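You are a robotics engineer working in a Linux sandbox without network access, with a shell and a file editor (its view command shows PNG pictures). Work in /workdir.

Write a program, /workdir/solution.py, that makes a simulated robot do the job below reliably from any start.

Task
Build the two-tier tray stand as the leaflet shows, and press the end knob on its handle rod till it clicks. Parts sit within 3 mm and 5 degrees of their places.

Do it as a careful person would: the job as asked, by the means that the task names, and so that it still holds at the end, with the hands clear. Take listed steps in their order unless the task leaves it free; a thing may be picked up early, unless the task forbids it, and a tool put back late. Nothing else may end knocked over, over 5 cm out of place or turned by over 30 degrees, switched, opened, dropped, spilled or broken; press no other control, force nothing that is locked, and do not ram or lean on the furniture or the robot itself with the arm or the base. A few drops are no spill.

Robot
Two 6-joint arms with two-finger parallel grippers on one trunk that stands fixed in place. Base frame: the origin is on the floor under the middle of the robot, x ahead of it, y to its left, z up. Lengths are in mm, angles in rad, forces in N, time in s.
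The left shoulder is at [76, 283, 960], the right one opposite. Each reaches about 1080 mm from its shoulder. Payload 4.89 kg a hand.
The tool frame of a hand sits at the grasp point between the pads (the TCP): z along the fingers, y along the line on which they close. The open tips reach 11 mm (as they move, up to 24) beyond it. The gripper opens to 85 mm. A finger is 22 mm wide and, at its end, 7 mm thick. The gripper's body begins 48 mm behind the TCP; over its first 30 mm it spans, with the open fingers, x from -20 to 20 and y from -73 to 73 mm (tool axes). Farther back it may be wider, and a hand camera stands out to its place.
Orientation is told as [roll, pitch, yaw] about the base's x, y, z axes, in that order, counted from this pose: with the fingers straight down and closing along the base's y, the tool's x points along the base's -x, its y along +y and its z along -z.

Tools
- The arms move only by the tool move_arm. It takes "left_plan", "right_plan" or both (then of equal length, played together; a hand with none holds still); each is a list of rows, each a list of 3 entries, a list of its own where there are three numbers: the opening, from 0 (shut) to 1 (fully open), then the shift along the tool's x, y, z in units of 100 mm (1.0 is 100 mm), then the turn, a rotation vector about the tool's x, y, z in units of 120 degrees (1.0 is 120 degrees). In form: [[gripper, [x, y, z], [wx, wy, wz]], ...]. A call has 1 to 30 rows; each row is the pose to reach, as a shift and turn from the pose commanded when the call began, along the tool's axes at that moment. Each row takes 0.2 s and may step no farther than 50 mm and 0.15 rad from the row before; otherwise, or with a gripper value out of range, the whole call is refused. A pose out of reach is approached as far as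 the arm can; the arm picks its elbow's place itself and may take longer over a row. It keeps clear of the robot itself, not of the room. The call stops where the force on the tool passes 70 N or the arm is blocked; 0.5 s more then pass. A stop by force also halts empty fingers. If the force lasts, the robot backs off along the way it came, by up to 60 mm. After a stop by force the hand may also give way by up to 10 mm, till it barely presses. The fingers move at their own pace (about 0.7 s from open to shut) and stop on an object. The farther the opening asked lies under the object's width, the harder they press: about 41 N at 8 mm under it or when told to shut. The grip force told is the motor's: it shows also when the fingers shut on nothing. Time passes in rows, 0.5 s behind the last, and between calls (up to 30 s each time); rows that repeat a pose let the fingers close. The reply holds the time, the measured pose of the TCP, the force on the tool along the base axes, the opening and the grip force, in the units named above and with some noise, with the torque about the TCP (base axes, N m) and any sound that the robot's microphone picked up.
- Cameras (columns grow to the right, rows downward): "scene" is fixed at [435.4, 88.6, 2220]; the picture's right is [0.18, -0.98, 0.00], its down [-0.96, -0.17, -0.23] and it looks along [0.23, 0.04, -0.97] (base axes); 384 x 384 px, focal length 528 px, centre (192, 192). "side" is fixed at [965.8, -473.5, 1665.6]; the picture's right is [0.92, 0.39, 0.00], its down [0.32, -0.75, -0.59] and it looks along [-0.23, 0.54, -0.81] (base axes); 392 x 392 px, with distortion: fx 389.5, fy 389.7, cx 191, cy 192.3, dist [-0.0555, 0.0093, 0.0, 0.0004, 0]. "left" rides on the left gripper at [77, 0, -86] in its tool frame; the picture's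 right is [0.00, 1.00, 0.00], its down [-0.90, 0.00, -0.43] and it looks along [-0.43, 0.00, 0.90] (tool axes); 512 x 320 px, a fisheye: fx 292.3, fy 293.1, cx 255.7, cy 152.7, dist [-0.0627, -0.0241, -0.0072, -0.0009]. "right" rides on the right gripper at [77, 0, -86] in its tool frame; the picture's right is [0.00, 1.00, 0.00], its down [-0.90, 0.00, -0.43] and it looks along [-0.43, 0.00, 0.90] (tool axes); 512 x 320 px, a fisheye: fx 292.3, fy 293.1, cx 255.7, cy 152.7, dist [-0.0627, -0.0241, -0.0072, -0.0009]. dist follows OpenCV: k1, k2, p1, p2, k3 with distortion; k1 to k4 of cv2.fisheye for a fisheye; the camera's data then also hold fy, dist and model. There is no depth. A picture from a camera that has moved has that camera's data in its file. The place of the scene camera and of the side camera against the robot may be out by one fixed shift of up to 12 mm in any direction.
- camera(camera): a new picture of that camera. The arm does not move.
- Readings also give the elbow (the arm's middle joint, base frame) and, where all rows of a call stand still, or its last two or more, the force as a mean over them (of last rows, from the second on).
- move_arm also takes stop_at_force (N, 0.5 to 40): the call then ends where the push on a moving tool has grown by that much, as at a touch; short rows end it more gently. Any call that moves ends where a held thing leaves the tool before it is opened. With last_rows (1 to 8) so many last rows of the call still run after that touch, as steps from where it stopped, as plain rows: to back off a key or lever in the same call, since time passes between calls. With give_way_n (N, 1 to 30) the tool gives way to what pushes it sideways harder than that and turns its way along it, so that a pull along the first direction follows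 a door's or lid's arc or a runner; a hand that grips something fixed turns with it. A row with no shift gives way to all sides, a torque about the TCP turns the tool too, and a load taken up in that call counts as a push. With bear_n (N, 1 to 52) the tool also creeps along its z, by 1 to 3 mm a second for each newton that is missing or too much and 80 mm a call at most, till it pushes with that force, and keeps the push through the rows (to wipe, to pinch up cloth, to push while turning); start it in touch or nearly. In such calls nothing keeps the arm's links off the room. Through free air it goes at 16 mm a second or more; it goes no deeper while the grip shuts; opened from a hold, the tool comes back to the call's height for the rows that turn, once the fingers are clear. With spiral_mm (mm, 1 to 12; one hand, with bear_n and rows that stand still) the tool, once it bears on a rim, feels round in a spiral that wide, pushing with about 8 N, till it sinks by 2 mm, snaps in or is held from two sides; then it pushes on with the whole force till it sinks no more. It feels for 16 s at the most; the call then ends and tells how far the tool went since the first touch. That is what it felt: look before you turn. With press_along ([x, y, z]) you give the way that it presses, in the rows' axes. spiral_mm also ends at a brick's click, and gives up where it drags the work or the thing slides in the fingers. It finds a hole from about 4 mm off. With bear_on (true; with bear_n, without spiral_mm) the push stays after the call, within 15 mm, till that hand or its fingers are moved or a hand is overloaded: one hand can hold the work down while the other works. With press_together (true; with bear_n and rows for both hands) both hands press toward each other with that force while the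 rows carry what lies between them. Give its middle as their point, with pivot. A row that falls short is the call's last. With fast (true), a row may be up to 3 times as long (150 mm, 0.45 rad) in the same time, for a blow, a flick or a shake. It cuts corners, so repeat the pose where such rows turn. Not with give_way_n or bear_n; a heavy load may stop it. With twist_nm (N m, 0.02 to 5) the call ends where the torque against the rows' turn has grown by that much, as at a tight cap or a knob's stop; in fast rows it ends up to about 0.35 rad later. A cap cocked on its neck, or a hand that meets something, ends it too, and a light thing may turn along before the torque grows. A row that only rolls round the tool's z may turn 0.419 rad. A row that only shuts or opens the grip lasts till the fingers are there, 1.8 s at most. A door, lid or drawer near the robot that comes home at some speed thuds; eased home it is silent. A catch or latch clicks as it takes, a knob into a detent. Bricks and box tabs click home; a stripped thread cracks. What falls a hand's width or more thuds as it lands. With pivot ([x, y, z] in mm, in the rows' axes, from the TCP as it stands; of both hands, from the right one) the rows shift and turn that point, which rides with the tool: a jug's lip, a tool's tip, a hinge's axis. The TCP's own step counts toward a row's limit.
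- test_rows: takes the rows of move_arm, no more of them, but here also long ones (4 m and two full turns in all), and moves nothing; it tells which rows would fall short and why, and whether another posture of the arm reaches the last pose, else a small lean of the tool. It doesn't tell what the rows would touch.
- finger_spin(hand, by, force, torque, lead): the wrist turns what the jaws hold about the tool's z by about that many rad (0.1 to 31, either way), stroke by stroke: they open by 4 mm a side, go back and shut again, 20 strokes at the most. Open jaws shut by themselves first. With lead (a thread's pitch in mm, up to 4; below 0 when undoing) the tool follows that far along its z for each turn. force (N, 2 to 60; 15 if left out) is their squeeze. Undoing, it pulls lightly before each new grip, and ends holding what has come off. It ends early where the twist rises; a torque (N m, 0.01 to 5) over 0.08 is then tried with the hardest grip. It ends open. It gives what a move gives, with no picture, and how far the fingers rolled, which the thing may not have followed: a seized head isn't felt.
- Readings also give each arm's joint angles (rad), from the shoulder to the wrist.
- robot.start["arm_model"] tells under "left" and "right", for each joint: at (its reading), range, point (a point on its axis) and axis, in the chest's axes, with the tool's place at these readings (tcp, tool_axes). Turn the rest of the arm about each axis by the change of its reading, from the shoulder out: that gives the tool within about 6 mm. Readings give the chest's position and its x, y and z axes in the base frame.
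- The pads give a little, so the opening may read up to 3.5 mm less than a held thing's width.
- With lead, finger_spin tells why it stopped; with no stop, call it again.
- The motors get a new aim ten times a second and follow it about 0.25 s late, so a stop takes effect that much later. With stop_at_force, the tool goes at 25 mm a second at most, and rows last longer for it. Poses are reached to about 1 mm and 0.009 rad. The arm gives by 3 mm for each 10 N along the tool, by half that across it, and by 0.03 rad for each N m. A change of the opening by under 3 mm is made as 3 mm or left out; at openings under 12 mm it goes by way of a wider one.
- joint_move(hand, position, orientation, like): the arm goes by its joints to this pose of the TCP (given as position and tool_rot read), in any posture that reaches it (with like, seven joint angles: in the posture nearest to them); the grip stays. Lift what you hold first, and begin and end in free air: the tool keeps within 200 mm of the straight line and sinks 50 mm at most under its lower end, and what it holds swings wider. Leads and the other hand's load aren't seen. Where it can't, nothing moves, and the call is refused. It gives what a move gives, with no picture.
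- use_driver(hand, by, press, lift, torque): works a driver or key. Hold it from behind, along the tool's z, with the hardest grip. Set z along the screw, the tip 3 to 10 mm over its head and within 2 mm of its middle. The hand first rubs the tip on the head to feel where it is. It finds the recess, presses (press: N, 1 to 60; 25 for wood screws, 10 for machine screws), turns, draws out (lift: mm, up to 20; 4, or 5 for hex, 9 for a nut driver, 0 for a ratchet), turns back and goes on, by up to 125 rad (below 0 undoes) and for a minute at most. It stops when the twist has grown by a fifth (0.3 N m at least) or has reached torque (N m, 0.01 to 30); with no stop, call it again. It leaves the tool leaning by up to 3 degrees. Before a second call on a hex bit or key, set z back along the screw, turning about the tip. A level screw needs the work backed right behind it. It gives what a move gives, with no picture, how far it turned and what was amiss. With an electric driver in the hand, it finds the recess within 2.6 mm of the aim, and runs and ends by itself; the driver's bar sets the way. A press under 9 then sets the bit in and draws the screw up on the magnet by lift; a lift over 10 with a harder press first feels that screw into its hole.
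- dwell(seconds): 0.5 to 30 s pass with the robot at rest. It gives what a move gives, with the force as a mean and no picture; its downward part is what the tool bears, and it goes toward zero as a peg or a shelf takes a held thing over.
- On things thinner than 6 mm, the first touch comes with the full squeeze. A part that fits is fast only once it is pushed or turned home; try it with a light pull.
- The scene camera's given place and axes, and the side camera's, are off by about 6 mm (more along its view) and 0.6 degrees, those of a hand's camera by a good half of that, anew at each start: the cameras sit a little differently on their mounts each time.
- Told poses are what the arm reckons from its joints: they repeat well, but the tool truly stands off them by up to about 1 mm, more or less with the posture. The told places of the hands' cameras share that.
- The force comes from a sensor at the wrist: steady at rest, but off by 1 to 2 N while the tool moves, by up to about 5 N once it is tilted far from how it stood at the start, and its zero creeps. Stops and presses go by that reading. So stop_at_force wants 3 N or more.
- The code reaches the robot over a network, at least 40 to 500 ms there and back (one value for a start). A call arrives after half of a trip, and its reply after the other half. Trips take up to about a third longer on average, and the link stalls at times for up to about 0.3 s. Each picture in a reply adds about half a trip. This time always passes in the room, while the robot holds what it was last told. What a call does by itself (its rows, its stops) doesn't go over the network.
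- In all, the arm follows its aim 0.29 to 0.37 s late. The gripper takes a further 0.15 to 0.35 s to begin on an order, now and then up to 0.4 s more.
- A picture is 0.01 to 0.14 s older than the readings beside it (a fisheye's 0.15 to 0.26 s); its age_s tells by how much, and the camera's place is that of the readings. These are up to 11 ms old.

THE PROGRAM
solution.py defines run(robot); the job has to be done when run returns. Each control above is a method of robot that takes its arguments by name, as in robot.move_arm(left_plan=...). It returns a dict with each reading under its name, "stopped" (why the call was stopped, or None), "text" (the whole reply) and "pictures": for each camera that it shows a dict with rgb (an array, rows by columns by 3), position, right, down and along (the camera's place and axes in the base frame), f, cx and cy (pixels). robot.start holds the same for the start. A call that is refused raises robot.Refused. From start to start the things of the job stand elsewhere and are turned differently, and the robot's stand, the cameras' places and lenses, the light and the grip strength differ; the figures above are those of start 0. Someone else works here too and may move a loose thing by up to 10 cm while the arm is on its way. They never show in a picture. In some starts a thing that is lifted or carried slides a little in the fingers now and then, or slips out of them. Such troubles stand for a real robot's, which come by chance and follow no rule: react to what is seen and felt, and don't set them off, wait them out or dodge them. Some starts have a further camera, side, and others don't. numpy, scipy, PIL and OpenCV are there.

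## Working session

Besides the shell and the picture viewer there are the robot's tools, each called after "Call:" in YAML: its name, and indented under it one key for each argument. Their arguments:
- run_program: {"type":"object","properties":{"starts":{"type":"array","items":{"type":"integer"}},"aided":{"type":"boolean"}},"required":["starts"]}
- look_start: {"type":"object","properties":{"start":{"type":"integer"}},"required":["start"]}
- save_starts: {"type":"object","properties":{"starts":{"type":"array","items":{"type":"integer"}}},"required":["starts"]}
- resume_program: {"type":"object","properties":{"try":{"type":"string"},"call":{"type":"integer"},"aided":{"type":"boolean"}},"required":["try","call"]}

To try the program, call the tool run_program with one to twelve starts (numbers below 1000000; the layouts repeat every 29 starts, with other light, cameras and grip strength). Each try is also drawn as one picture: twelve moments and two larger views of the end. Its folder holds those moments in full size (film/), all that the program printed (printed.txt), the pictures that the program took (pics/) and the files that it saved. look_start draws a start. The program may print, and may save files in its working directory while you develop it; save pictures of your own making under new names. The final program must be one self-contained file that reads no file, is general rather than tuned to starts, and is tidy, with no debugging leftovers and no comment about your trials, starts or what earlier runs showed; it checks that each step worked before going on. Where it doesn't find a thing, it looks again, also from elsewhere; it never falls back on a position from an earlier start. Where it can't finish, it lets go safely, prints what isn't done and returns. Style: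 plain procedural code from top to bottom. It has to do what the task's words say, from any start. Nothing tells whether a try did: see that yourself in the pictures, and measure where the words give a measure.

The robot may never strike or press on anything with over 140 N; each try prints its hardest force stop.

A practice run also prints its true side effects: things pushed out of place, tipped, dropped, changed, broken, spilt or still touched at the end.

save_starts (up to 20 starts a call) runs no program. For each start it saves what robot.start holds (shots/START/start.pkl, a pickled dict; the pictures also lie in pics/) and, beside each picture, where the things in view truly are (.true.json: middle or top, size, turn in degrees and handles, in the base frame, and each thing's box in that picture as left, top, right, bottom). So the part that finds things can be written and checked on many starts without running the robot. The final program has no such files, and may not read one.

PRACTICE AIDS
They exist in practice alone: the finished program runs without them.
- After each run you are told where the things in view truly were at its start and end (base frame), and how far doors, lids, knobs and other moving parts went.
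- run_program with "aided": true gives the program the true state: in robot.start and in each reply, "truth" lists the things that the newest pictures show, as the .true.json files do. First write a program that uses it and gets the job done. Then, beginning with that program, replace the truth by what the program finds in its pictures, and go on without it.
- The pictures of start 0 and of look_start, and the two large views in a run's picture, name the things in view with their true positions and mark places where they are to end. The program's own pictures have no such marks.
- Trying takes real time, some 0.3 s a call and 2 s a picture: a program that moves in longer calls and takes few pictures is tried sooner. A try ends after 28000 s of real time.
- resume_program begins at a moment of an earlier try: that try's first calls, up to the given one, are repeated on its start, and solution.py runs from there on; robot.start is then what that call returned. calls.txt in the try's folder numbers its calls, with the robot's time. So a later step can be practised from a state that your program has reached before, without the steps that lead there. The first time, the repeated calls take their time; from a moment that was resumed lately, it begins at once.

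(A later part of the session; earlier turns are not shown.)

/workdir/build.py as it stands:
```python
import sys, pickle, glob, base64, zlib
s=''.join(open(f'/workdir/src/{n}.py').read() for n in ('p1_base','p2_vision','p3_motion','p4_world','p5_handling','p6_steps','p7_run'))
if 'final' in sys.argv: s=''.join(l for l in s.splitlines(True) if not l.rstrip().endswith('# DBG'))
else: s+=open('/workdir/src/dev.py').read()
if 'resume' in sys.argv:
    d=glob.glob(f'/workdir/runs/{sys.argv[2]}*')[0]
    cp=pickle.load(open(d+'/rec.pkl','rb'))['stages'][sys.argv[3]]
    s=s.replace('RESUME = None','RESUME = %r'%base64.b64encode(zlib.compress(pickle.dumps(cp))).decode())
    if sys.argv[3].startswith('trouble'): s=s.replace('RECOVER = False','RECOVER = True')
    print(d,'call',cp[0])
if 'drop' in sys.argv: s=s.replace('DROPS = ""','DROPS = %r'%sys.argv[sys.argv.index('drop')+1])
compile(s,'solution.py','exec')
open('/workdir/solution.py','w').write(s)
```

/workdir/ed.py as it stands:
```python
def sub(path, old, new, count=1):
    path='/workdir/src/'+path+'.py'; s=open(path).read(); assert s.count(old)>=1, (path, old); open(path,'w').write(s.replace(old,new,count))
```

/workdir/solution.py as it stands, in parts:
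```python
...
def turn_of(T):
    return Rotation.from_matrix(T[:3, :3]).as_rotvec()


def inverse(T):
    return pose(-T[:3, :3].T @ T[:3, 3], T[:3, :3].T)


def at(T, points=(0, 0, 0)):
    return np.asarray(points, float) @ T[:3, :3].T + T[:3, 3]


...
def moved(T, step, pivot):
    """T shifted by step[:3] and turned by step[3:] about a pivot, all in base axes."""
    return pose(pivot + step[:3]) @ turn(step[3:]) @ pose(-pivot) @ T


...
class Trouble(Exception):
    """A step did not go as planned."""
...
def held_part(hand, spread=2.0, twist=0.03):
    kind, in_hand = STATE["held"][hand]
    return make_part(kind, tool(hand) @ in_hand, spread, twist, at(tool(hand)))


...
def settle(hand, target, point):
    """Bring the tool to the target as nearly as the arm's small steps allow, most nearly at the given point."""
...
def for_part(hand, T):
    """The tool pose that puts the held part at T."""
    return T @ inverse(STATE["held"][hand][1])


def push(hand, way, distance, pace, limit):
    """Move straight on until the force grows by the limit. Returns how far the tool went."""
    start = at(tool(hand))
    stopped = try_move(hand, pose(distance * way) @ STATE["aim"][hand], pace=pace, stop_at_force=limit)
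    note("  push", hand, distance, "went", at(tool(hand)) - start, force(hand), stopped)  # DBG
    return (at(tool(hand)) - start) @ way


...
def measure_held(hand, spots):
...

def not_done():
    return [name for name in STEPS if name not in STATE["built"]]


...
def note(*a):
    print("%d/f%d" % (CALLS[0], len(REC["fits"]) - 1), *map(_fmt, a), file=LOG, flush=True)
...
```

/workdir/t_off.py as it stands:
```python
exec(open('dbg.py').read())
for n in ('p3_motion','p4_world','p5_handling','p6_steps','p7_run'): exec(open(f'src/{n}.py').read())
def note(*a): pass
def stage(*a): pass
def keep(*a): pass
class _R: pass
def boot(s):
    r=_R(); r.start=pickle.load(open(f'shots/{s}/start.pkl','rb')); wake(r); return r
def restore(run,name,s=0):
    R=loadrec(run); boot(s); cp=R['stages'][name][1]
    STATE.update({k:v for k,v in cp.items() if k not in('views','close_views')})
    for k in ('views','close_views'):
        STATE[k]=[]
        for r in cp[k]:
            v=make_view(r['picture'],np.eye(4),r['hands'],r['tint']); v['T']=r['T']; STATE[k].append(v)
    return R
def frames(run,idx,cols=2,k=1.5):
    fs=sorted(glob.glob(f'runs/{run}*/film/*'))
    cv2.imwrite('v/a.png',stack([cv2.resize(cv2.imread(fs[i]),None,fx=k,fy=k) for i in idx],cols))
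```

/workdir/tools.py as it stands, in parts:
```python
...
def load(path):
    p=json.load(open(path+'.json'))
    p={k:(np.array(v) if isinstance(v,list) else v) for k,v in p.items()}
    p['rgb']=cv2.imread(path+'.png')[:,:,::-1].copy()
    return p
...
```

```bash
cd /workdir && cat src/p1_base.py | sed -n 1,215p; grep -h "push left 17" runs/02[58]*/log.txt runs/030*/log.txt runs/032*/log.txt| awk '{print ($0 ~ /stopped/)?"jam":"ok"}' | sort | uniq -c
```

```text
"""Build the two-tier tray stand and press the end knob on its handle rod.

Lengths are in mm, angles in rad, poses are 4 x 4 matrices in the base frame.
The stand's frame lies under the middle of the wide tray: x across it, y along it, z up.
"""
import contextlib

import cv2
import numpy as np
from scipy.ndimage import gaussian_filter, gaussian_filter1d, maximum_filter, maximum_filter1d
from scipy.optimize import least_squares
from scipy.spatial import cKDTree
from scipy.spatial.transform import Rotation

# ---------------------------------------------------------------- the kit

TRAY_HEIGHT, TRAY_WALL, TRAY_FLOOR, TRAY_END = 36.0, 9.0, 6.0, 125.0
TRAY_SIDE = {"wide": 85.0, "narrow": 60.0}
SLOT = 130.5                                   # from a tray's middle to the middle of a slot
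FOOT, SHOULDER, HOLE, TOP = 32.0, 121.0, 202.0, 221.0   # along an upright, from its lower end
SHAFT, ROD = 285.0, 309.0                      # along the rod, from its tip
KNOB = 23.0
WALL_GAP = 50.0                                # from the table's left edge to the wall
X, Y, Z = np.eye(3)
RANDOM = np.random.default_rng(0)


# ---------------------------------------------------------------- poses

def pose(place=(0, 0, 0), axes=np.eye(3)):
    T = np.eye(4)
    T[:3, :3], T[:3, 3] = axes, place
    return T


def shift(x=0.0, y=0.0, z=0.0):
    return pose((x, y, z))


def turn(vector):
    return pose(axes=Rotation.from_rotvec(np.asarray(vector, float)).as_matrix())


def turn_of(T):
    return Rotation.from_matrix(T[:3, :3]).as_rotvec()


def inverse(T):
    return pose(-T[:3, :3].T @ T[:3, 3], T[:3, :3].T)


def at(T, points=(0, 0, 0)):
    return np.asarray(points, float) @ T[:3, :3].T + T[:3, 3]


def unit(v):
    v = np.asarray(v, float)
    return v / (np.linalg.norm(v, axis=-1, keepdims=True) + 1e-12)


def heading(v):
    return np.arctan2(v[1], v[0])


def wrap(angle, period=2 * np.pi):
    return (angle + period / 2) % period - period / 2


def swing(a, b):
    """The shortest turn that takes direction a to direction b."""
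    axis = np.cross(a, b)
    return turn(unit(axis) * np.arctan2(np.linalg.norm(axis), np.dot(a, b)))


def moved(T, step, pivot):
    """T shifted by step[:3] and turned by step[3:] about a pivot, all in base axes."""
    return pose(pivot + step[:3]) @ turn(step[3:]) @ pose(-pivot) @ T


# ---------------------------------------------------------------- models of the parts

def line_points(a, b, normal_a, normal_b):
    """Points on an edge: place, tangent and the normals of the two faces that meet there."""
    a, b = np.array(a, float), np.array(b, float)
    count = max(2, int(np.linalg.norm(b - a) / 2.5))
    places = a + np.linspace(1.5, np.linalg.norm(b - a) - 1.5, count)[:, None] * unit(b - a)
    return np.hstack([places, np.tile(np.r_[unit(b - a), normal_a, normal_b], (count, 1))])


def prism_edges(outline, low, high, facing=(-1, 1), hollow=False):
    """Edges of an anticlockwise outline drawn out along z."""
    corners = np.array([(x, y, 0) for x, y in outline], float)
    normals = np.cross(unit(np.roll(corners, -1, 0) - corners), Z) * (-1 if hollow else 1)
    edges = []
    for a, b, n, before in zip(corners, np.roll(corners, -1, 0), normals, np.roll(normals, 1, 0)):
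        edges.append(line_points(a + low * Z, b + low * Z, n, facing[0] * Z))
        edges.append(line_points(a + high * Z, b + high * Z, n, facing[1] * Z))
        edges.append(line_points(a + low * Z, a + high * Z, n, before))
    return edges


def ring_points(centre, radius, normal_a, normal_b):
    """Points on a circle about z; the normals are given as (outward, along z)."""
    angles = np.arange(24) * np.pi / 12
    out = np.c_[np.cos(angles), np.sin(angles), 0 * angles]
    normals = [unit(n[0] * out + n[1] * Z) for n in (normal_a, normal_b)]
    return np.hstack([centre + radius * out, np.cross(Z, out)] + normals)


def rectangle(x, y, middle=0.0):
    return [(x, middle - y), (x, middle + y), (-x, middle + y), (-x, middle - y)]


def tray_model(side):
    half = [(side, -TRAY_END), (side, TRAY_END), (25, TRAY_END), (25, 143.5), (-25, 143.5), (-25, TRAY_END)]
    edges = prism_edges(half + [(-x, -y) for x, y in half], 0, TRAY_HEIGHT)
    inner, end = side - TRAY_WALL, TRAY_END - TRAY_WALL
    edges += prism_edges(rectangle(inner, end), TRAY_FLOOR, TRAY_HEIGHT, (1, 1), hollow=True)[1::3]
    boxes = [((-side, -TRAY_END, 0), (side, TRAY_END, TRAY_FLOOR))]
    for s in (-1, 1):
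        rims = prism_edges(rectangle(15.5, 5.5, s * SLOT), 0, TRAY_HEIGHT, hollow=True)
        edges += rims[0::3] + rims[1::3]
        boxes += [((s * inner, -TRAY_END, 0), (s * side, TRAY_END, TRAY_HEIGHT)),
                  ((-side, s * end, 0), (side, s * TRAY_END, TRAY_HEIGHT)),
                  ((-25, s * TRAY_END, 0), (25, s * 143.5, TRAY_HEIGHT))]
    return dict(edges=edges, boxes=boxes, barrels=[], middle=np.array([0, 0, TRAY_HEIGHT / 2]))


def upright_model():
    half = [(15, 2), (15, FOOT), (23, FOOT), (23, SHOULDER), (15, SHOULDER), (15, TOP - 2)]
    edges = prism_edges(half + [(-x, y) for x, y in half[::-1]], -5, 5)
    edges += [ring_points(np.array([0, HOLE, 5 * s]), 6.4, (-1, 0), (0, s)) for s in (-1, 1)]
    stood_up = np.kron(np.eye(4), turn(X * np.pi / 2)[:3, :3].T)
    ends = prism_edges(rectangle(13, 3), 0, TOP)
    return dict(edges=[e @ stood_up for e in edges] + ends[0::3] + ends[1::3], barrels=[], middle=TOP / 2 * Z,
                boxes=[((-15, -5, 2), (15, 5, TOP - 2)), ((-23, -5, FOOT), (23, 5, SHOULDER))])


def turned_model(profile):
    """A part turned about z, from its profile of (height, radius)."""
    steps = np.diff(np.array(profile, float), axis=0)
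    normals = [(0, -1)] + [(dz, -dr) for dz, dr in steps] + [(0, 1)]
    edges = [ring_points(z * Z, r, normals[i], normals[i + 1]) for i, (z, r) in enumerate(profile)]
    barrels = [(a[0], b[0], a[1]) for a, b in zip(profile, profile[1:]) if a[1] == b[1]]
    return dict(edges=edges, barrels=barrels, middle=profile[-1][0] / 2 * Z,
                boxes=[((-r, -r, low), (r, r, high)) for low, high, r in barrels])


MODELS = {
    "wide": tray_model(TRAY_SIDE["wide"]),
    "narrow": tray_model(TRAY_SIDE["narrow"]),
    "upright": upright_model(),
    "rod": turned_model([(0, 4.0), (2, 5.85), (SHAFT, 5.85), (SHAFT, 9), (SHAFT + 4, 13), (ROD - 4, 13), (ROD, 9)]),
    "knob": turned_model([(0, 6.5), (3, 13), (KNOB - 4, 13), (KNOB, 9)]),
}

SEATS = {
    "wide": np.eye(4),
    "left upright": shift(0, SLOT, TRAY_HEIGHT - FOOT),
    "right upright": shift(0, -SLOT, TRAY_HEIGHT - FOOT),
    "narrow": shift(z=TRAY_HEIGHT - FOOT + SHOULDER),
    "rod": shift(0, SLOT + 5 - SHAFT, TRAY_HEIGHT - FOOT + HOLE) @ swing(Z, Y),
    "knob": shift(0, -SLOT - 8, TRAY_HEIGHT - FOOT + HOLE) @ swing(Z, -Y),
}


def kind_of(name):
    return name.split()[-1]


def stand_model(names):
    """The trays and uprights among these parts as one body, each at its seat."""
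    edges, boxes = [], []
    for name in names:
        model, place = MODELS[kind_of(name)], at(SEATS[name])
        if not model["barrels"]:
            edges += [e + np.r_[place, np.zeros(9)] for e in model["edges"]]
            boxes += [np.array(box) + place for box in model["boxes"]]
    return dict(edges=edges, boxes=boxes, barrels=[], middle=MODELS["wide"]["middle"])


def finger_reach(opening):
    """How far the finger tips reach beyond the TCP."""
    return np.sqrt(57.0 ** 2 - (opening / 2 - 5) ** 2) - 33.0


def hand_boxes(opening):
    """The gripper and its wrist in the tool frame."""
    half, tip = opening / 2, finger_reach(opening)
    boxes = [((-20, -half - 31, -78), (20, half + 31, -48)), ((-39, -45, -170), (39, 45, -70)),
             ((-50, -50, -290), (50, 50, -170))]
    for s in (-1, 1):
        boxes += [((-11, s * half, tip - 38), (11, s * (half + 8), tip)),
                  ((-14, s * half, tip - 52), (14, s * (half + 17), tip - 22)),
                  ((-20, s * half, -60), (20, s * (half + 31), tip - 42))]
    return boxes


def box_points(boxes, step=np.inf):
    """Points all through the boxes, about a step apart; their corners alone without a step."""
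    return np.vstack([np.stack(np.meshgrid(*[np.linspace(a, b, 2 + int(abs(b - a) / step)) for a, b in zip(*box)]), -1).reshape(-1, 3)
                      for box in boxes])


def body(kind, T):
    return at(T, box_points(MODELS[kind]["boxes"], 9))


HAND_CORNERS = box_points(hand_boxes(85))
     23 jam
     76 ok
```

```bash
cd /workdir && cat > e1.py <<'E'
from ed import sub
sub('p5_handling','''    """Bring the part in the hand to goal(), judged by pictures of it and the stand together."""
    for _ in range(4):
        measure_held(hand, spots)
        now, target = held_part(hand)["T"], goal()
        note("  line up", at(target) - at(now), turn_of(target @ inverse(now)))  # DBG
        if np.linalg.norm(at(target) - at(now)) > 40:
            raise Trouble("the part is far off its way")
        settle(hand, for_part(hand, target), at(target))
        note("  settled", at(target) - at(held_part(hand)["T"]), turn_of(target @ inverse(held_part(hand)["T"])))  # DBG
        if np.linalg.norm(at(target) - at(now)) < 3 and np.linalg.norm(turn_of(target @ inverse(now))) < 0.03:
            return
''','''    """Bring the part in the hand to goal(), judged by pictures of it and the stand together.

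    Later corrections go half the way, for a part that bears on the stand overshoots.
    """
    for share in (1, 1, 0.5, 0.5, 0.5):
        measure_held(hand, spots)
        now = held_part(hand)["T"]
        miss = np.r_[at(goal()) - at(now), turn_of(goal() @ inverse(now))]
        note("  line up", miss[:3], miss[3:])  # DBG
        if np.linalg.norm(miss[:3]) > 40:
            raise Trouble("the part is far off its way")
        target = moved(now, share * miss, at(now))
        settle(hand, for_part(hand, target), at(target))
        note("  settled", at(target) - at(held_part(hand)["T"]), turn_of(target @ inverse(held_part(hand)["T"])))  # DBG
        if np.linalg.norm(miss[:3]) < 3 * share and np.linalg.norm(miss[3:]) < 0.03:
            return
''')
sub('p6_steps','''depth = push("left", -Z, 17, 1.5, 5) - 9''','''depth = push("left", -Z, 17, 1.5, 10) - 9''')
E
python3 e1.py && python3 build.py resume 030_start70 "insert left upright" && sed -i 's/^def not_done():/def not_done():\n    return [n for n in ("left upright",) if n not in STATE["built"]]/' solution.py
```

```text
/workdir/runs/030_start70 call 72
```

Call:
resume_program:
  try: "030_start70"
  call: 72
  aided: true

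```text
start 70: the program ran to its end; ended at 200 s after 20 calls; force stops 0; side effects: none; picture: runs/033_start70/film.png
truly, at the start (base frame, mm): wide pine tray middle [882.0, 52.0, 758.0], turned -85.0 degrees; narrow pine tray middle [903.0, 377.0, 758.0], turned -34.0 degrees; pine upright middle [846.0, -204.0, 761.0], turned -169.0 degrees; pine upright middle [862.0, -292.0, 761.0], turned -169.0 degrees; handle rod middle [732.0, 29.0, 764.0], turned 178.0 degrees; end knob middle [849.0, -391.0, 751.0], turned 26.0 degrees; rod rest middle [732.0, 35.0, 752.0], turned -92.0 degrees
truly, at the end (base frame, mm): wide pine tray middle [870.0, 80.0, 758.0], turned -90.0 degrees; narrow pine tray middle [903.0, 377.0, 758.0], turned -34.0 degrees; pine upright middle [846.0, -204.0, 761.0], turned 158.0 degrees; pine upright middle [870.0, 211.0, 855.0], turned -90.0 degrees; handle rod middle [732.0, 29.0, 764.0], turned 178.0 degrees; end knob middle [849.0, -391.0, 751.0], turned 26.0 degrees
```

```bash
cd /workdir && grep -vE "candidate|calib|tried " runs/033_start70/log.txt | cut -c1-170 | grep -v "  ! move" | grep -v parts
```

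```text
72/f-1 === stage fetch left upright t 168.70
72/f-1 === stage insert left upright t 168.70
72/f-1   carry at 920.45 0
76/f0   measured [871.04, 80.21, 740.35] 0.25 ((0.98 362.03) (0.91 226.34))
76/f1   in hand left upright change [1.05, 0.12, 0.9] [-0.002, -0.0013, -0.0017] 0.92 226.34
80/f2   measured [870.84, 80.32, 740.11] 0.24 ((0.97 380.10) (0.88 236.86))
80/f3   in hand left upright change [0.0, -0.05, -0.16] [-0.0013, 0.0002, -0.0026] 0.88 236.86
80/f3   line up [-0.26, 0.2, -2.69] [0.0023, 0.0027, 0.0039]
82/f3   settled [-0.26, 0.5, -0.49] [0.0023, 0.0027, 0.0039]
83/f3   push left 17 went [0.0, 0.8, -17.3] [-0.7, -1.0, -1.2] None
84/f3   push left 25.20 went [0.1, -0.5, -23.6] [-0.8, 0.1, 1.9] None
90/f4   measured [870.74, 79.76, 740.12] 0.16 ((0.98 436.25) (0.92 318.67))
90/f5 seated left upright [0.24, 0.77, 0.21] [0.0004, 0.0011, 0.0005]
92/f5 === stage end t 199.90
92/f5 done 199.90 real 27.10 cpu 1.76
```

```bash
cd /workdir && grep -vE "calib|tried " runs/030_start70/log.txt | cut -c1-170 | awk '/stage fetch right upright/{f=1} /stage insert right/{f=0} f' | head -14; grep "candidate upright" runs/030_start70/log.txt; rm -f v/a.png; python3 -c "
exec(open('/workdir/t_off.py').read())
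import glob
fs=sorted(glob.glob('runs/030_start70/film/*')); print(fs)
frames('030_start70',[0,1,2,3,4,5],3,1.1)"
```

```text
116/f77 === stage fetch right upright t 223.80
116/f77 located upright [846.14, -203.18, 760.54] [0.98, 0.19, 0.0] [-0.19, 0.98, 0.0] 0.87
116/f77   grasp 0.00 (right [806.35, -210.8, 777.31] [0.0, 0.0, -1.0] [-0.98, -0.19, -0.0] 62)
119/f78   again upright [846.22, -203.45, 762.06] 0.92 236.82
121/f79   again upright [846.68, -203.33, 762.28] 0.89 178.70
121/f80   again upright [846.47, -203.38, 762.23] 0.92 415.52
125/f80 gripped upright 45.80 [0.4, 0.2, 0.0] [-0.32, -0.11, -0.82]
127/f81   hold unclear 0.76 106.94
127/f86   in hand right upright change [-0.44, 0.02, 0.2] [0.0002, 0.0011, -0.0009] 0.76 106.94
127/f86   carry at 863.18 0
129/f87   hold unclear 0.78 107.05
129/f96   in hand right upright change [0.16, -1.08, 0.31] [0.0025, 0.0017, 0.0014] 0.78 107.05
133/f97   in hand right upright change [-0.13, 0.03, 0.92] [0.0002, -0.0036, -0.0021] 0.80 239.37
136/f97 handover 10.10 [-0.1, 1.7, -2.6] [0.6, -3.1, -1.1]
33/f20   candidate upright [862.79, -292.07, 761.38] 0.77 0.88 510.17
33/f21   candidate upright [846.14, -203.18, 760.54] 0.77 0.87 682.95
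33/f22   candidate upright [795.97, -304.64, 761.44] 0.58 0.51 551.46
33/f23   candidate upright [779.22, -215.86, 761.01] 0.57 0.54 628.53
['runs/030_start70/film/00_0s.png', 'runs/030_start70/film/01_34s.png', 'runs/030_start70/film/02_60s.png', 'runs/030_start70/film/03_112s.png', 'runs/030_start70/film/04_150s.png', 'runs/030_start70/film/05_182s.png', 'runs/030_start70/film/06_230s.png', 'runs/030_start70/film/07_274s.png', 'runs/030_start70/film/08_351s.png', 'runs/030_start70/film/09_441s.png', 'runs/030_start70/film/10_541s.png', 'runs/030_start70/film/11_634s.png']
```

View /workdir/v/a.png

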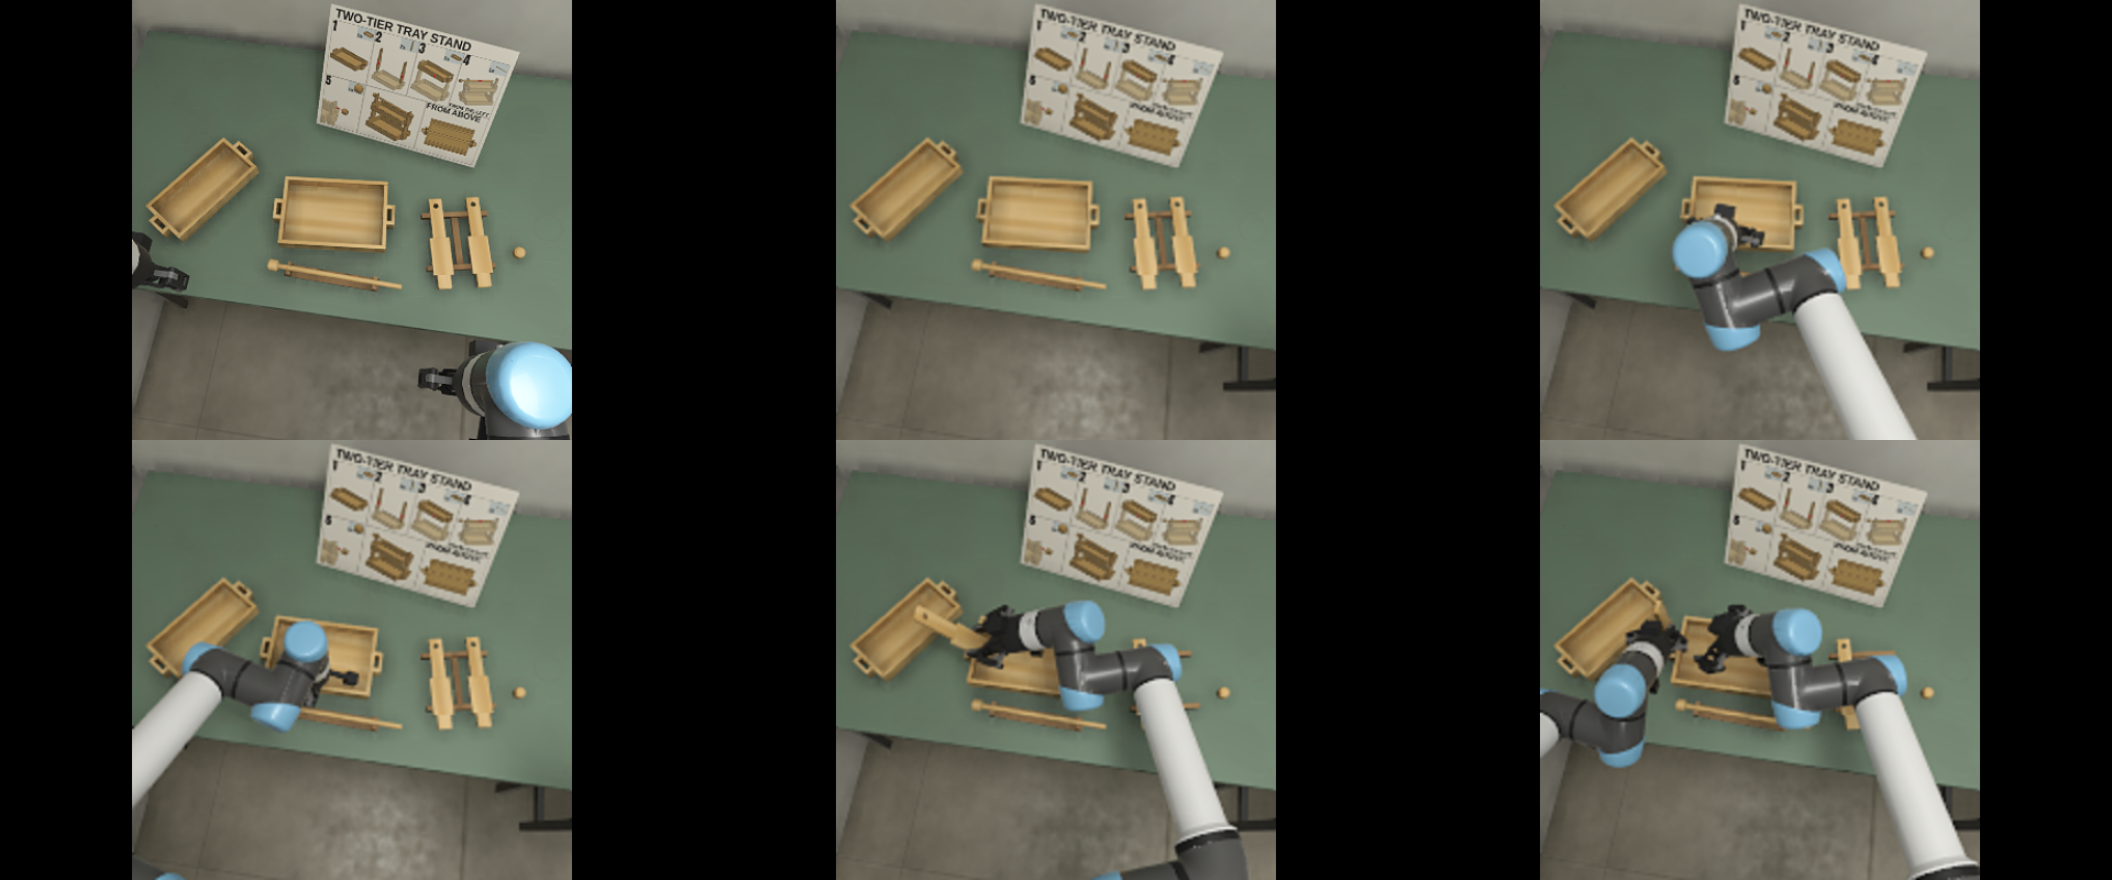

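```bash
cd /workdir && rm -f v/a.png; ls runs/033_start70/film; python3 -c "
exec(open('/workdir/t_off.py').read())
import glob
n=len(glob.glob('runs/033_start70/film/*'))
frames('033_start70',[0,n//4,n//2,3*n//4,n-2,n-1],3,0.9)"
```

```text
00_0s.png
01_18s.png
02_34s.png
03_40s.png
04_60s.png
05_101s.png
06_112s.png
07_129s.png
08_150s.png
09_161s.png
10_183s.png
11_200s.png
```

View /workdir/v/a.png

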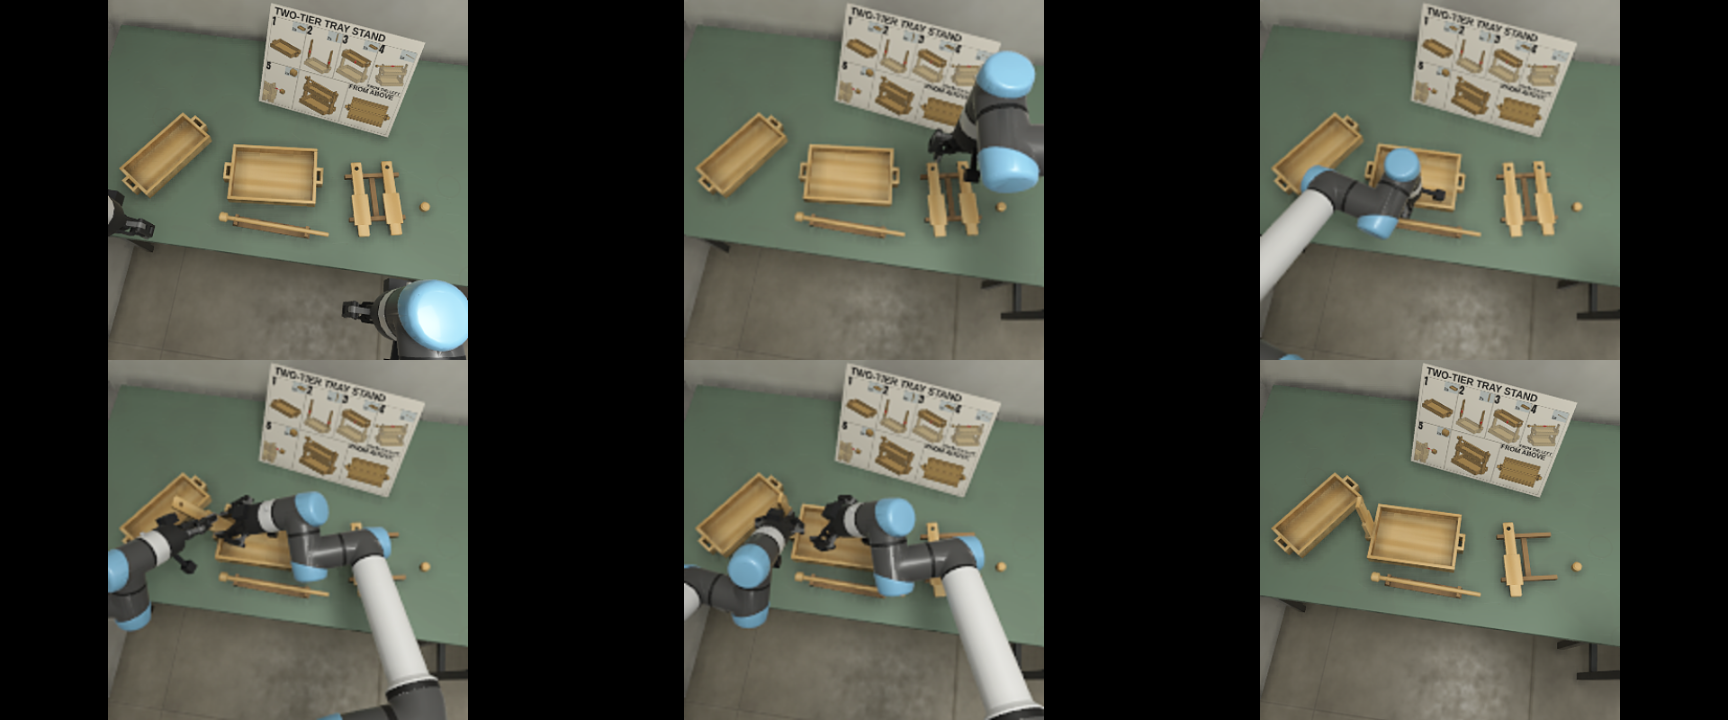

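```bash
cd /workdir && python3 build.py
```

```text
(no output)
```

Call:
run_program:
  starts: [72,73,74,75,76,77,78,80,81,82,83,84]
  aided: true

```text
start 72: the program ran to its end; ended at 459 s after 278 calls; force stops 0; side effects: none; picture: runs/034_start72/film.png
truly, at the start (base frame, mm): wide pine tray middle [848.0, 80.0, 758.0], turned -84.0 degrees; narrow pine tray middle [912.0, 452.0, 758.0], turned 99.0 degrees; pine upright middle [808.0, -246.0, 761.0], turned -169.0 degrees; pine upright middle [825.0, -334.0, 761.0], turned -169.0 degrees; handle rod middle [673.0, 48.0, 764.0], turned 166.0 degrees; end knob middle [797.0, -135.0, 751.0], turned -8.0 degrees; rod rest middle [674.0, 54.0, 752.0], turned -104.0 degrees
truly, at the end (base frame, mm): wide pine tray middle [848.0, 80.0, 758.0], turned -84.0 degrees; narrow pine tray middle [848.0, 79.0, 883.0], turned 96.0 degrees; pine upright middle [862.0, -51.0, 855.0], turned -84.0 degrees; pine upright middle [835.0, 210.0, 855.0], turned -84.0 degrees; handle rod middle [848.0, 84.0, 945.0], turned 6.0 degrees; end knob middle [864.0, -69.0, 945.0], turned -174.0 degrees; batten rest middle [823.0, -289.0, 748.0], turned -79.0 degrees

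start 73: the program ran to its end; ended at 555 s after 272 calls; force stops 0; side effects: none; picture: runs/034_start73/film.png
truly, at the start (base frame, mm): wide pine tray middle [881.0, 205.0, 758.0], turned -103.0 degrees; narrow pine tray middle [766.0, 507.0, 758.0], turned -174.0 degrees; pine upright middle [732.0, -89.0, 761.0], turned -173.0 degrees; pine upright middle [742.0, -179.0, 761.0], turned -173.0 degrees; handle rod middle [701.0, 147.0, 764.0], turned 176.0 degrees; end knob middle [779.0, 9.0, 751.0], turned -29.0 degrees; batten rest middle [743.0, -133.0, 748.0], turned -83.0 degrees; rod rest middle [701.0, 153.0, 752.0], turned -94.0 degrees
truly, at the end (base frame, mm): wide pine tray middle [840.0, 169.0, 758.0], turned -90.0 degrees; narrow pine tray middle [839.0, 169.0, 883.0], turned -90.0 degrees; pine upright middle [840.0, 38.0, 855.0], turned -90.0 degrees; pine upright middle [839.0, 300.0, 855.0], turned -90.0 degrees; handle rod middle [840.0, 174.0, 945.0], turned -180.0 degrees; end knob middle [841.0, 20.0, 945.0], turned -180.0 degrees; rod rest middle [701.0, 153.0, 752.0], turned -94.0 degrees

start 74: the program ran to its end; ended at 502 s after 264 calls; force stops 0; side effects: none; picture: runs/034_start74/film.png
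truly, at the start (base frame, mm): wide pine tray middle [860.0, 137.0, 758.0], turned -87.0 degrees; narrow pine tray middle [760.0, 431.0, 758.0], turned -5.0 degrees; pine upright middle [887.0, -114.0, 761.0], turned 151.0 degrees; pine upright middle [843.0, -193.0, 761.0], turned 151.0 degrees; handle rod middle [668.0, 91.0, 764.0], turned -174.0 degrees; end knob middle [699.0, -210.0, 751.0], turned -56.0 degrees; rod rest middle [667.0, 97.0, 752.0], turned -84.0 degrees; batten rest middle [871.0, -157.0, 748.0], turned -119.0 degrees
truly, at the end (base frame, mm): wide pine tray middle [860.0, 137.0, 758.0], turned -87.0 degrees; narrow pine tray middle [859.0, 137.0, 883.0], turned -87.0 degrees; pine upright middle [852.0, 268.0, 855.0], turned -87.0 degrees; pine upright middle [867.0, 6.0, 855.0], turned -87.0 degrees; handle rod middle [859.0, 142.0, 945.0], turned 4.0 degrees; end knob middle [868.0, -12.0, 945.0], turned -176.0 degrees

start 75: the program ran to its end; ended at 536 s after 279 calls; force stops 0; side effects: none; picture: runs/034_start75/film.png
truly, at the start (base frame, mm): wide pine tray middle [874.0, 120.0, 758.0], turned -95.0 degrees; narrow pine tray middle [910.0, 454.0, 758.0], turned 166.0 degrees; pine upright middle [863.0, -150.0, 761.0], turned -173.0 degrees; pine upright middle [874.0, -239.0, 761.0], turned -173.0 degrees; handle rod middle [711.0, 272.0, 764.0], turned -174.0 degrees; end knob middle [672.0, 37.0, 751.0], turned 88.0 degrees; rod rest middle [710.0, 279.0, 752.0], turned -84.0 degrees
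truly, at the end (base frame, mm): wide pine tray middle [874.0, 119.0, 758.0], turned -95.0 degrees; narrow pine tray middle [873.0, 119.0, 883.0], turned 85.0 degrees; pine upright middle [885.0, 250.0, 855.0], turned -95.0 degrees; pine upright middle [863.0, -11.0, 855.0], turned -95.0 degrees; handle rod middle [874.0, 124.0, 945.0], turned -5.0 degrees; end knob middle [861.0, -30.0, 945.0], turned -5.0 degrees; rod rest middle [711.0, 279.0, 752.0], turned -85.0 degrees

start 76: the program ran to its end; ended at 529 s after 288 calls; force stops 0; side effects: none; picture: runs/034_start76/film.png
truly, at the start (base frame, mm): wide pine tray middle [877.0, 30.0, 758.0], turned -100.0 degrees; narrow pine tray middle [824.0, 421.0, 758.0], turned 124.0 degrees; pine upright middle [880.0, -300.0, 761.0], turned 155.0 degrees; pine upright middle [842.0, -381.0, 761.0], turned 155.0 degrees; handle rod middle [692.0, -5.0, 764.0], turned 180.0 degrees; end knob middle [945.0, -167.0, 751.0], turned 162.0 degrees; rod rest middle [692.0, 2.0, 752.0], turned -90.0 degrees; batten rest middle [867.0, -343.0, 748.0], turned -115.0 degrees
truly, at the end (base frame, mm): wide pine tray middle [839.0, 88.0, 758.0], turned -90.0 degrees; narrow pine tray middle [839.0, 87.0, 883.0], turned 90.0 degrees; pine upright middle [840.0, 219.0, 855.0], turned -90.0 degrees; pine upright middle [839.0, -43.0, 855.0], turned -90.0 degrees; handle rod middle [840.0, 92.0, 945.0], turned 0.0 degrees; end knob middle [839.0, -62.0, 945.0], turned 0.0 degrees; batten rest middle [867.0, -343.0, 748.0], turned -115.0 degrees

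start 77: the program ran to its end; ended at 542 s after 298 calls; force stops 0; side effects: none; picture: runs/034_start77/film.png
truly, at the start (base frame, mm): wide pine tray middle [825.0, 166.0, 758.0], turned 79.0 degrees; narrow pine tray middle [793.0, 500.0, 758.0], turned 163.0 degrees; pine upright middle [842.0, -102.0, 761.0], turned -179.0 degrees; pine upright middle [843.0, -192.0, 761.0], turned -179.0 degrees; handle rod middle [660.0, 171.0, 764.0], turned -174.0 degrees; end knob middle [667.0, -34.0, 751.0], turned 24.0 degrees; batten rest middle [849.0, -147.0, 748.0], turned -89.0 degrees; rod rest middle [658.0, 178.0, 752.0], turned -84.0 degrees
truly, at the end (base frame, mm): wide pine tray middle [840.0, 99.0, 758.0], turned 90.0 degrees; narrow pine tray middle [840.0, 99.0, 883.0], turned 90.0 degrees; pine upright middle [840.0, 230.0, 855.0], turned -90.0 degrees; pine upright middle [840.0, -32.0, 855.0], turned -90.0 degrees; handle rod middle [839.0, 103.0, 945.0], turned 0.0 degrees; end knob middle [840.0, -51.0, 945.0], turned -180.0 degrees; rod rest middle [658.0, 178.0, 752.0], turned -84.0 degrees

start 78: the program ran to its end; ended at 528 s after 291 calls; force stops 0; side effects: none; picture: runs/034_start78/film.png
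truly, at the start (base frame, mm): wide pine tray middle [886.0, 25.0, 758.0], turned -113.0 degrees; narrow pine tray middle [847.0, 364.0, 758.0], turned 157.0 degrees; pine upright middle [788.0, -236.0, 761.0], turned 153.0 degrees; pine upright middle [747.0, -317.0, 761.0], turned 153.0 degrees; handle rod middle [641.0, 72.0, 764.0], turned -175.0 degrees; end knob middle [635.0, -137.0, 751.0], turned 102.0 degrees; batten rest middle [773.0, -279.0, 748.0], turned -117.0 degrees; rod rest middle [639.0, 78.0, 752.0], turned -85.0 degrees
truly, at the end (base frame, mm): wide pine tray middle [840.0, 89.0, 758.0], turned -90.0 degrees; narrow pine tray middle [839.0, 89.0, 883.0], turned -90.0 degrees; pine upright middle [840.0, 220.0, 855.0], turned -90.0 degrees; pine upright middle [839.0, -42.0, 855.0], turned -90.0 degrees; handle rod middle [839.0, 94.0, 945.0], turned 0.0 degrees; end knob middle [839.0, -60.0, 945.0], turned 0.0 degrees; batten rest middle [773.0, -279.0, 748.0], turned -117.0 degrees

start 80: the program ran to its end; ended at 495 s after 271 calls; force stops 0; side effects: none; picture: runs/034_start80/film.png
truly, at the start (base frame, mm): wide pine tray middle [850.0, 148.0, 758.0], turned 95.0 degrees; narrow pine tray middle [794.0, 420.0, 758.0], turned 6.0 degrees; pine upright middle [821.0, -188.0, 761.0], turned -163.0 degrees; pine upright middle [847.0, -275.0, 761.0], turned -163.0 degrees; handle rod middle [692.0, 164.0, 764.0], turned 175.0 degrees; end knob middle [803.0, -60.0, 751.0], turned -172.0 degrees; rod rest middle [692.0, 170.0, 752.0], turned -95.0 degrees; batten rest middle [840.0, -230.0, 748.0], turned -73.0 degrees
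truly, at the end (base frame, mm): wide pine tray middle [850.0, 148.0, 758.0], turned 95.0 degrees; narrow pine tray middle [850.0, 147.0, 883.0], turned 95.0 degrees; pine upright middle [860.0, 17.0, 855.0], turned -85.0 degrees; pine upright middle [839.0, 278.0, 855.0], turned -85.0 degrees; handle rod middle [849.0, 151.0, 945.0], turned 5.0 degrees; end knob middle [862.0, -2.0, 945.0], turned 5.0 degrees; rod rest middle [692.0, 170.0, 752.0], turned -95.0 degrees

start 81: the program ran to its end; ended at 522 s after 306 calls; force stops 0; side effects: none; picture: runs/034_start81/film.png
truly, at the start (base frame, mm): wide pine tray middle [918.0, 77.0, 758.0], turned -88.0 degrees; narrow pine tray middle [897.0, 416.0, 758.0], turned 149.0 degrees; pine upright middle [898.0, -161.0, 761.0], turned 156.0 degrees; pine upright middle [862.0, -243.0, 761.0], turned 156.0 degrees; handle rod middle [691.0, 150.0, 764.0], turned -178.0 degrees; end knob middle [931.0, -392.0, 751.0], turned -116.0 degrees; rod rest middle [690.0, 156.0, 752.0], turned -88.0 degrees
truly, at the end (base frame, mm): wide pine tray middle [839.0, 100.0, 758.0], turned -90.0 degrees; narrow pine tray middle [839.0, 99.0, 883.0], turned 90.0 degrees; pine upright middle [839.0, -31.0, 855.0], turned -90.0 degrees; pine upright middle [839.0, 230.0, 855.0], turned -90.0 degrees; handle rod middle [839.0, 104.0, 945.0], turned 0.0 degrees; end knob middle [839.0, -50.0, 945.0], turned -180.0 degrees; rod rest middle [690.0, 156.0, 752.0], turned -88.0 degrees

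start 82: the program ran to its end; ended at 552 s after 278 calls; force stops 0; side effects: none; picture: runs/034_start82/film.png
truly, at the start (base frame, mm): wide pine tray middle [824.0, 83.0, 758.0], turned -95.0 degrees; narrow pine tray middle [841.0, 452.0, 758.0], turned 83.0 degrees; pine upright middle [852.0, -208.0, 761.0], turned -175.0 degrees; pine upright middle [859.0, -298.0, 761.0], turned -175.0 degrees; handle rod middle [668.0, 101.0, 764.0], turned -173.0 degrees; end knob middle [951.0, -106.0, 751.0], turned 125.0 degrees; rod rest middle [666.0, 108.0, 752.0], turned -83.0 degrees; batten rest middle [862.0, -253.0, 748.0], turned -85.0 degrees
truly, at the end (base frame, mm): wide pine tray middle [824.0, 82.0, 758.0], turned -95.0 degrees; narrow pine tray middle [824.0, 82.0, 883.0], turned 85.0 degrees; pine upright middle [812.0, -48.0, 855.0], turned -95.0 degrees; pine upright middle [836.0, 212.0, 855.0], turned -95.0 degrees; handle rod middle [825.0, 87.0, 945.0], turned -5.0 degrees; end knob middle [810.0, -66.0, 945.0], turned -5.0 degrees

start 83: the program ran to its end; ended at 567 s after 290 calls; force stops 0; side effects: none; picture: runs/034_start83/film.png
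truly, at the start (base frame, mm): wide pine tray middle [854.0, 79.0, 758.0], turned 64.0 degrees; narrow pine tray middle [816.0, 455.0, 758.0], turned 8.0 degrees; pine upright middle [841.0, -183.0, 761.0], turned -167.0 degrees; pine upright middle [862.0, -270.0, 761.0], turned -167.0 degrees; handle rod middle [644.0, 204.0, 764.0], turned 174.0 degrees; end knob middle [670.0, -33.0, 751.0], turned -106.0 degrees; rod rest middle [644.0, 210.0, 752.0], turned -97.0 degrees; batten rest middle [858.0, -225.0, 748.0], turned -77.0 degrees
truly, at the end (base frame, mm): wide pine tray middle [839.0, 100.0, 758.0], turned 90.0 degrees; narrow pine tray middle [839.0, 100.0, 883.0], turned 90.0 degrees; pine upright middle [839.0, -31.0, 855.0], turned -90.0 degrees; pine upright middle [838.0, 231.0, 855.0], turned -90.0 degrees; handle rod middle [839.0, 105.0, 945.0], turned 0.0 degrees; end knob middle [838.0, -49.0, 945.0], turned 180.0 degrees; rod rest middle [644.0, 210.0, 752.0], turned -96.0 degrees

start 84: the program ran to its end; ended at 590 s after 321 calls; force stops 0; side effects: none; picture: runs/034_start84/film.png
truly, at the start (base frame, mm): wide pine tray middle [876.0, 87.0, 758.0], turned 101.0 degrees; narrow pine tray middle [839.0, 461.0, 758.0], turned -19.0 degrees; pine upright middle [813.0, -207.0, 761.0], turned 164.0 degrees; pine upright middle [787.0, -294.0, 761.0], turned 164.0 degrees; handle rod middle [731.0, 109.0, 764.0], turned -180.0 degrees; end knob middle [683.0, 84.0, 751.0], turned 42.0 degrees; batten rest middle [806.0, -252.0, 748.0], turned -106.0 degrees; rod rest middle [730.0, 115.0, 752.0], turned -90.0 degrees
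truly, at the end (base frame, mm): wide pine tray middle [860.0, 97.0, 758.0], turned 90.0 degrees; narrow pine tray middle [860.0, 97.0, 883.0], turned -90.0 degrees; pine upright middle [860.0, 228.0, 855.0], turned -90.0 degrees; pine upright middle [861.0, -34.0, 855.0], turned -90.0 degrees; handle rod middle [860.0, 101.0, 945.0], turned -180.0 degrees; end knob middle [862.0, -53.0, 945.0], turned -180.0 degrees; batten rest middle [806.0, -252.0, 748.0], turned -106.0 degrees
knob: the part slipped out of the right hand
```

```bash
cd /workdir && grep -E "TROUBLE|MOVED|BLOCKED|put down|make way" runs/034*/log.txt | cut -c1-130; grep -h "push left 17" runs/034*/log.txt | awk '{print ($0 ~ /stopped/)?"jam":"ok"}' | sort | uniq -c; grep -h "push left 16" runs/034*/log.txt | awk '{print ($0 ~ /stopped/)?"jam":"ok"}' | sort | uniq -c; grep -h "push left 21" runs/034*/log.txt | awk '{print ($0 ~ /stopped/)?"jam":"ok"}' | sort | uniq -c; python3 - <<'E'
import pickle
R=pickle.load(open('/workdir/runs/034_start80/rec.pkl','rb'))
for t in R['views'][-1]['truth']: print(t)
E
```

```text
runs/034_start75/log.txt:120/f82 MOVED?
runs/034_start77/log.txt:140/f77 MOVED?
runs/034_start83/log.txt:37/f32 MOVED?
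runs/034_start84/log.txt:265/f141 TROUBLE knob the part slipped out of the right hand 
     25 ok
     12 ok
     24 ok
{'name': 'wide pine tray', 'centre': [850.0, 148.0, 758.0], 'size': [287.0, 170.0, 36.0], 'yaw': 95.0, 'tilt': 0, 'foot_top_z': [740.0, 776.0]}
{'name': 'narrow pine tray', 'centre': [850.0, 147.0, 883.0], 'size': [287.0, 120.0, 36.0], 'yaw': 95.0, 'tilt': 0, 'foot_top_z': [865.0, 901.0]}
{'name': 'pine upright', 'centre': [860.0, 17.0, 855.0], 'size': [10.0, 46.0, 221.0], 'yaw': -85.0, 'tilt': 0, 'foot_top_z': [744.0, 965.0]}
{'name': 'pine upright', 'centre': [839.0, 278.0, 855.0], 'size': [10.0, 46.0, 221.0], 'yaw': -85.0, 'tilt': 0, 'foot_top_z': [744.0, 965.0]}
{'name': 'handle rod', 'centre': [849.0, 151.0, 945.0], 'size': [26.0, 26.0, 309.0], 'yaw': 5.0, 'tilt': 90, 'foot_top_z': [927.0, 963.0]}
{'name': 'end knob', 'centre': [862.0, -2.0, 945.0], 'size': [26.0, 26.0, 23.0], 'yaw': 5.0, 'tilt': 90, 'foot_top_z': [927.0, 963.0]}
{'name': 'rod rest', 'centre': [692.0, 170.0, 752.0], 'size': [220.0, 30.0, 24.0], 'yaw': -95.0, 'tilt': 0, 'foot_top_z': [740.0, 764.0]}
{'name': 'leaflet', 'centre': [1124.0, 177.0, 873.0], 'size': [420.0, 193.0, 265.0], 'yaw': -84.0, 'tilt': 0, 'foot_top_z': [740.0, 1005.0]}
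{'name': 'batten rest', 'centre': [840.0, -230.0, 748.0], 'size': [160.0, 142.0, 16.0], 'yaw': -73.0, 'tilt': 0, 'foot_top_z': [740.0, 756.0]}
```

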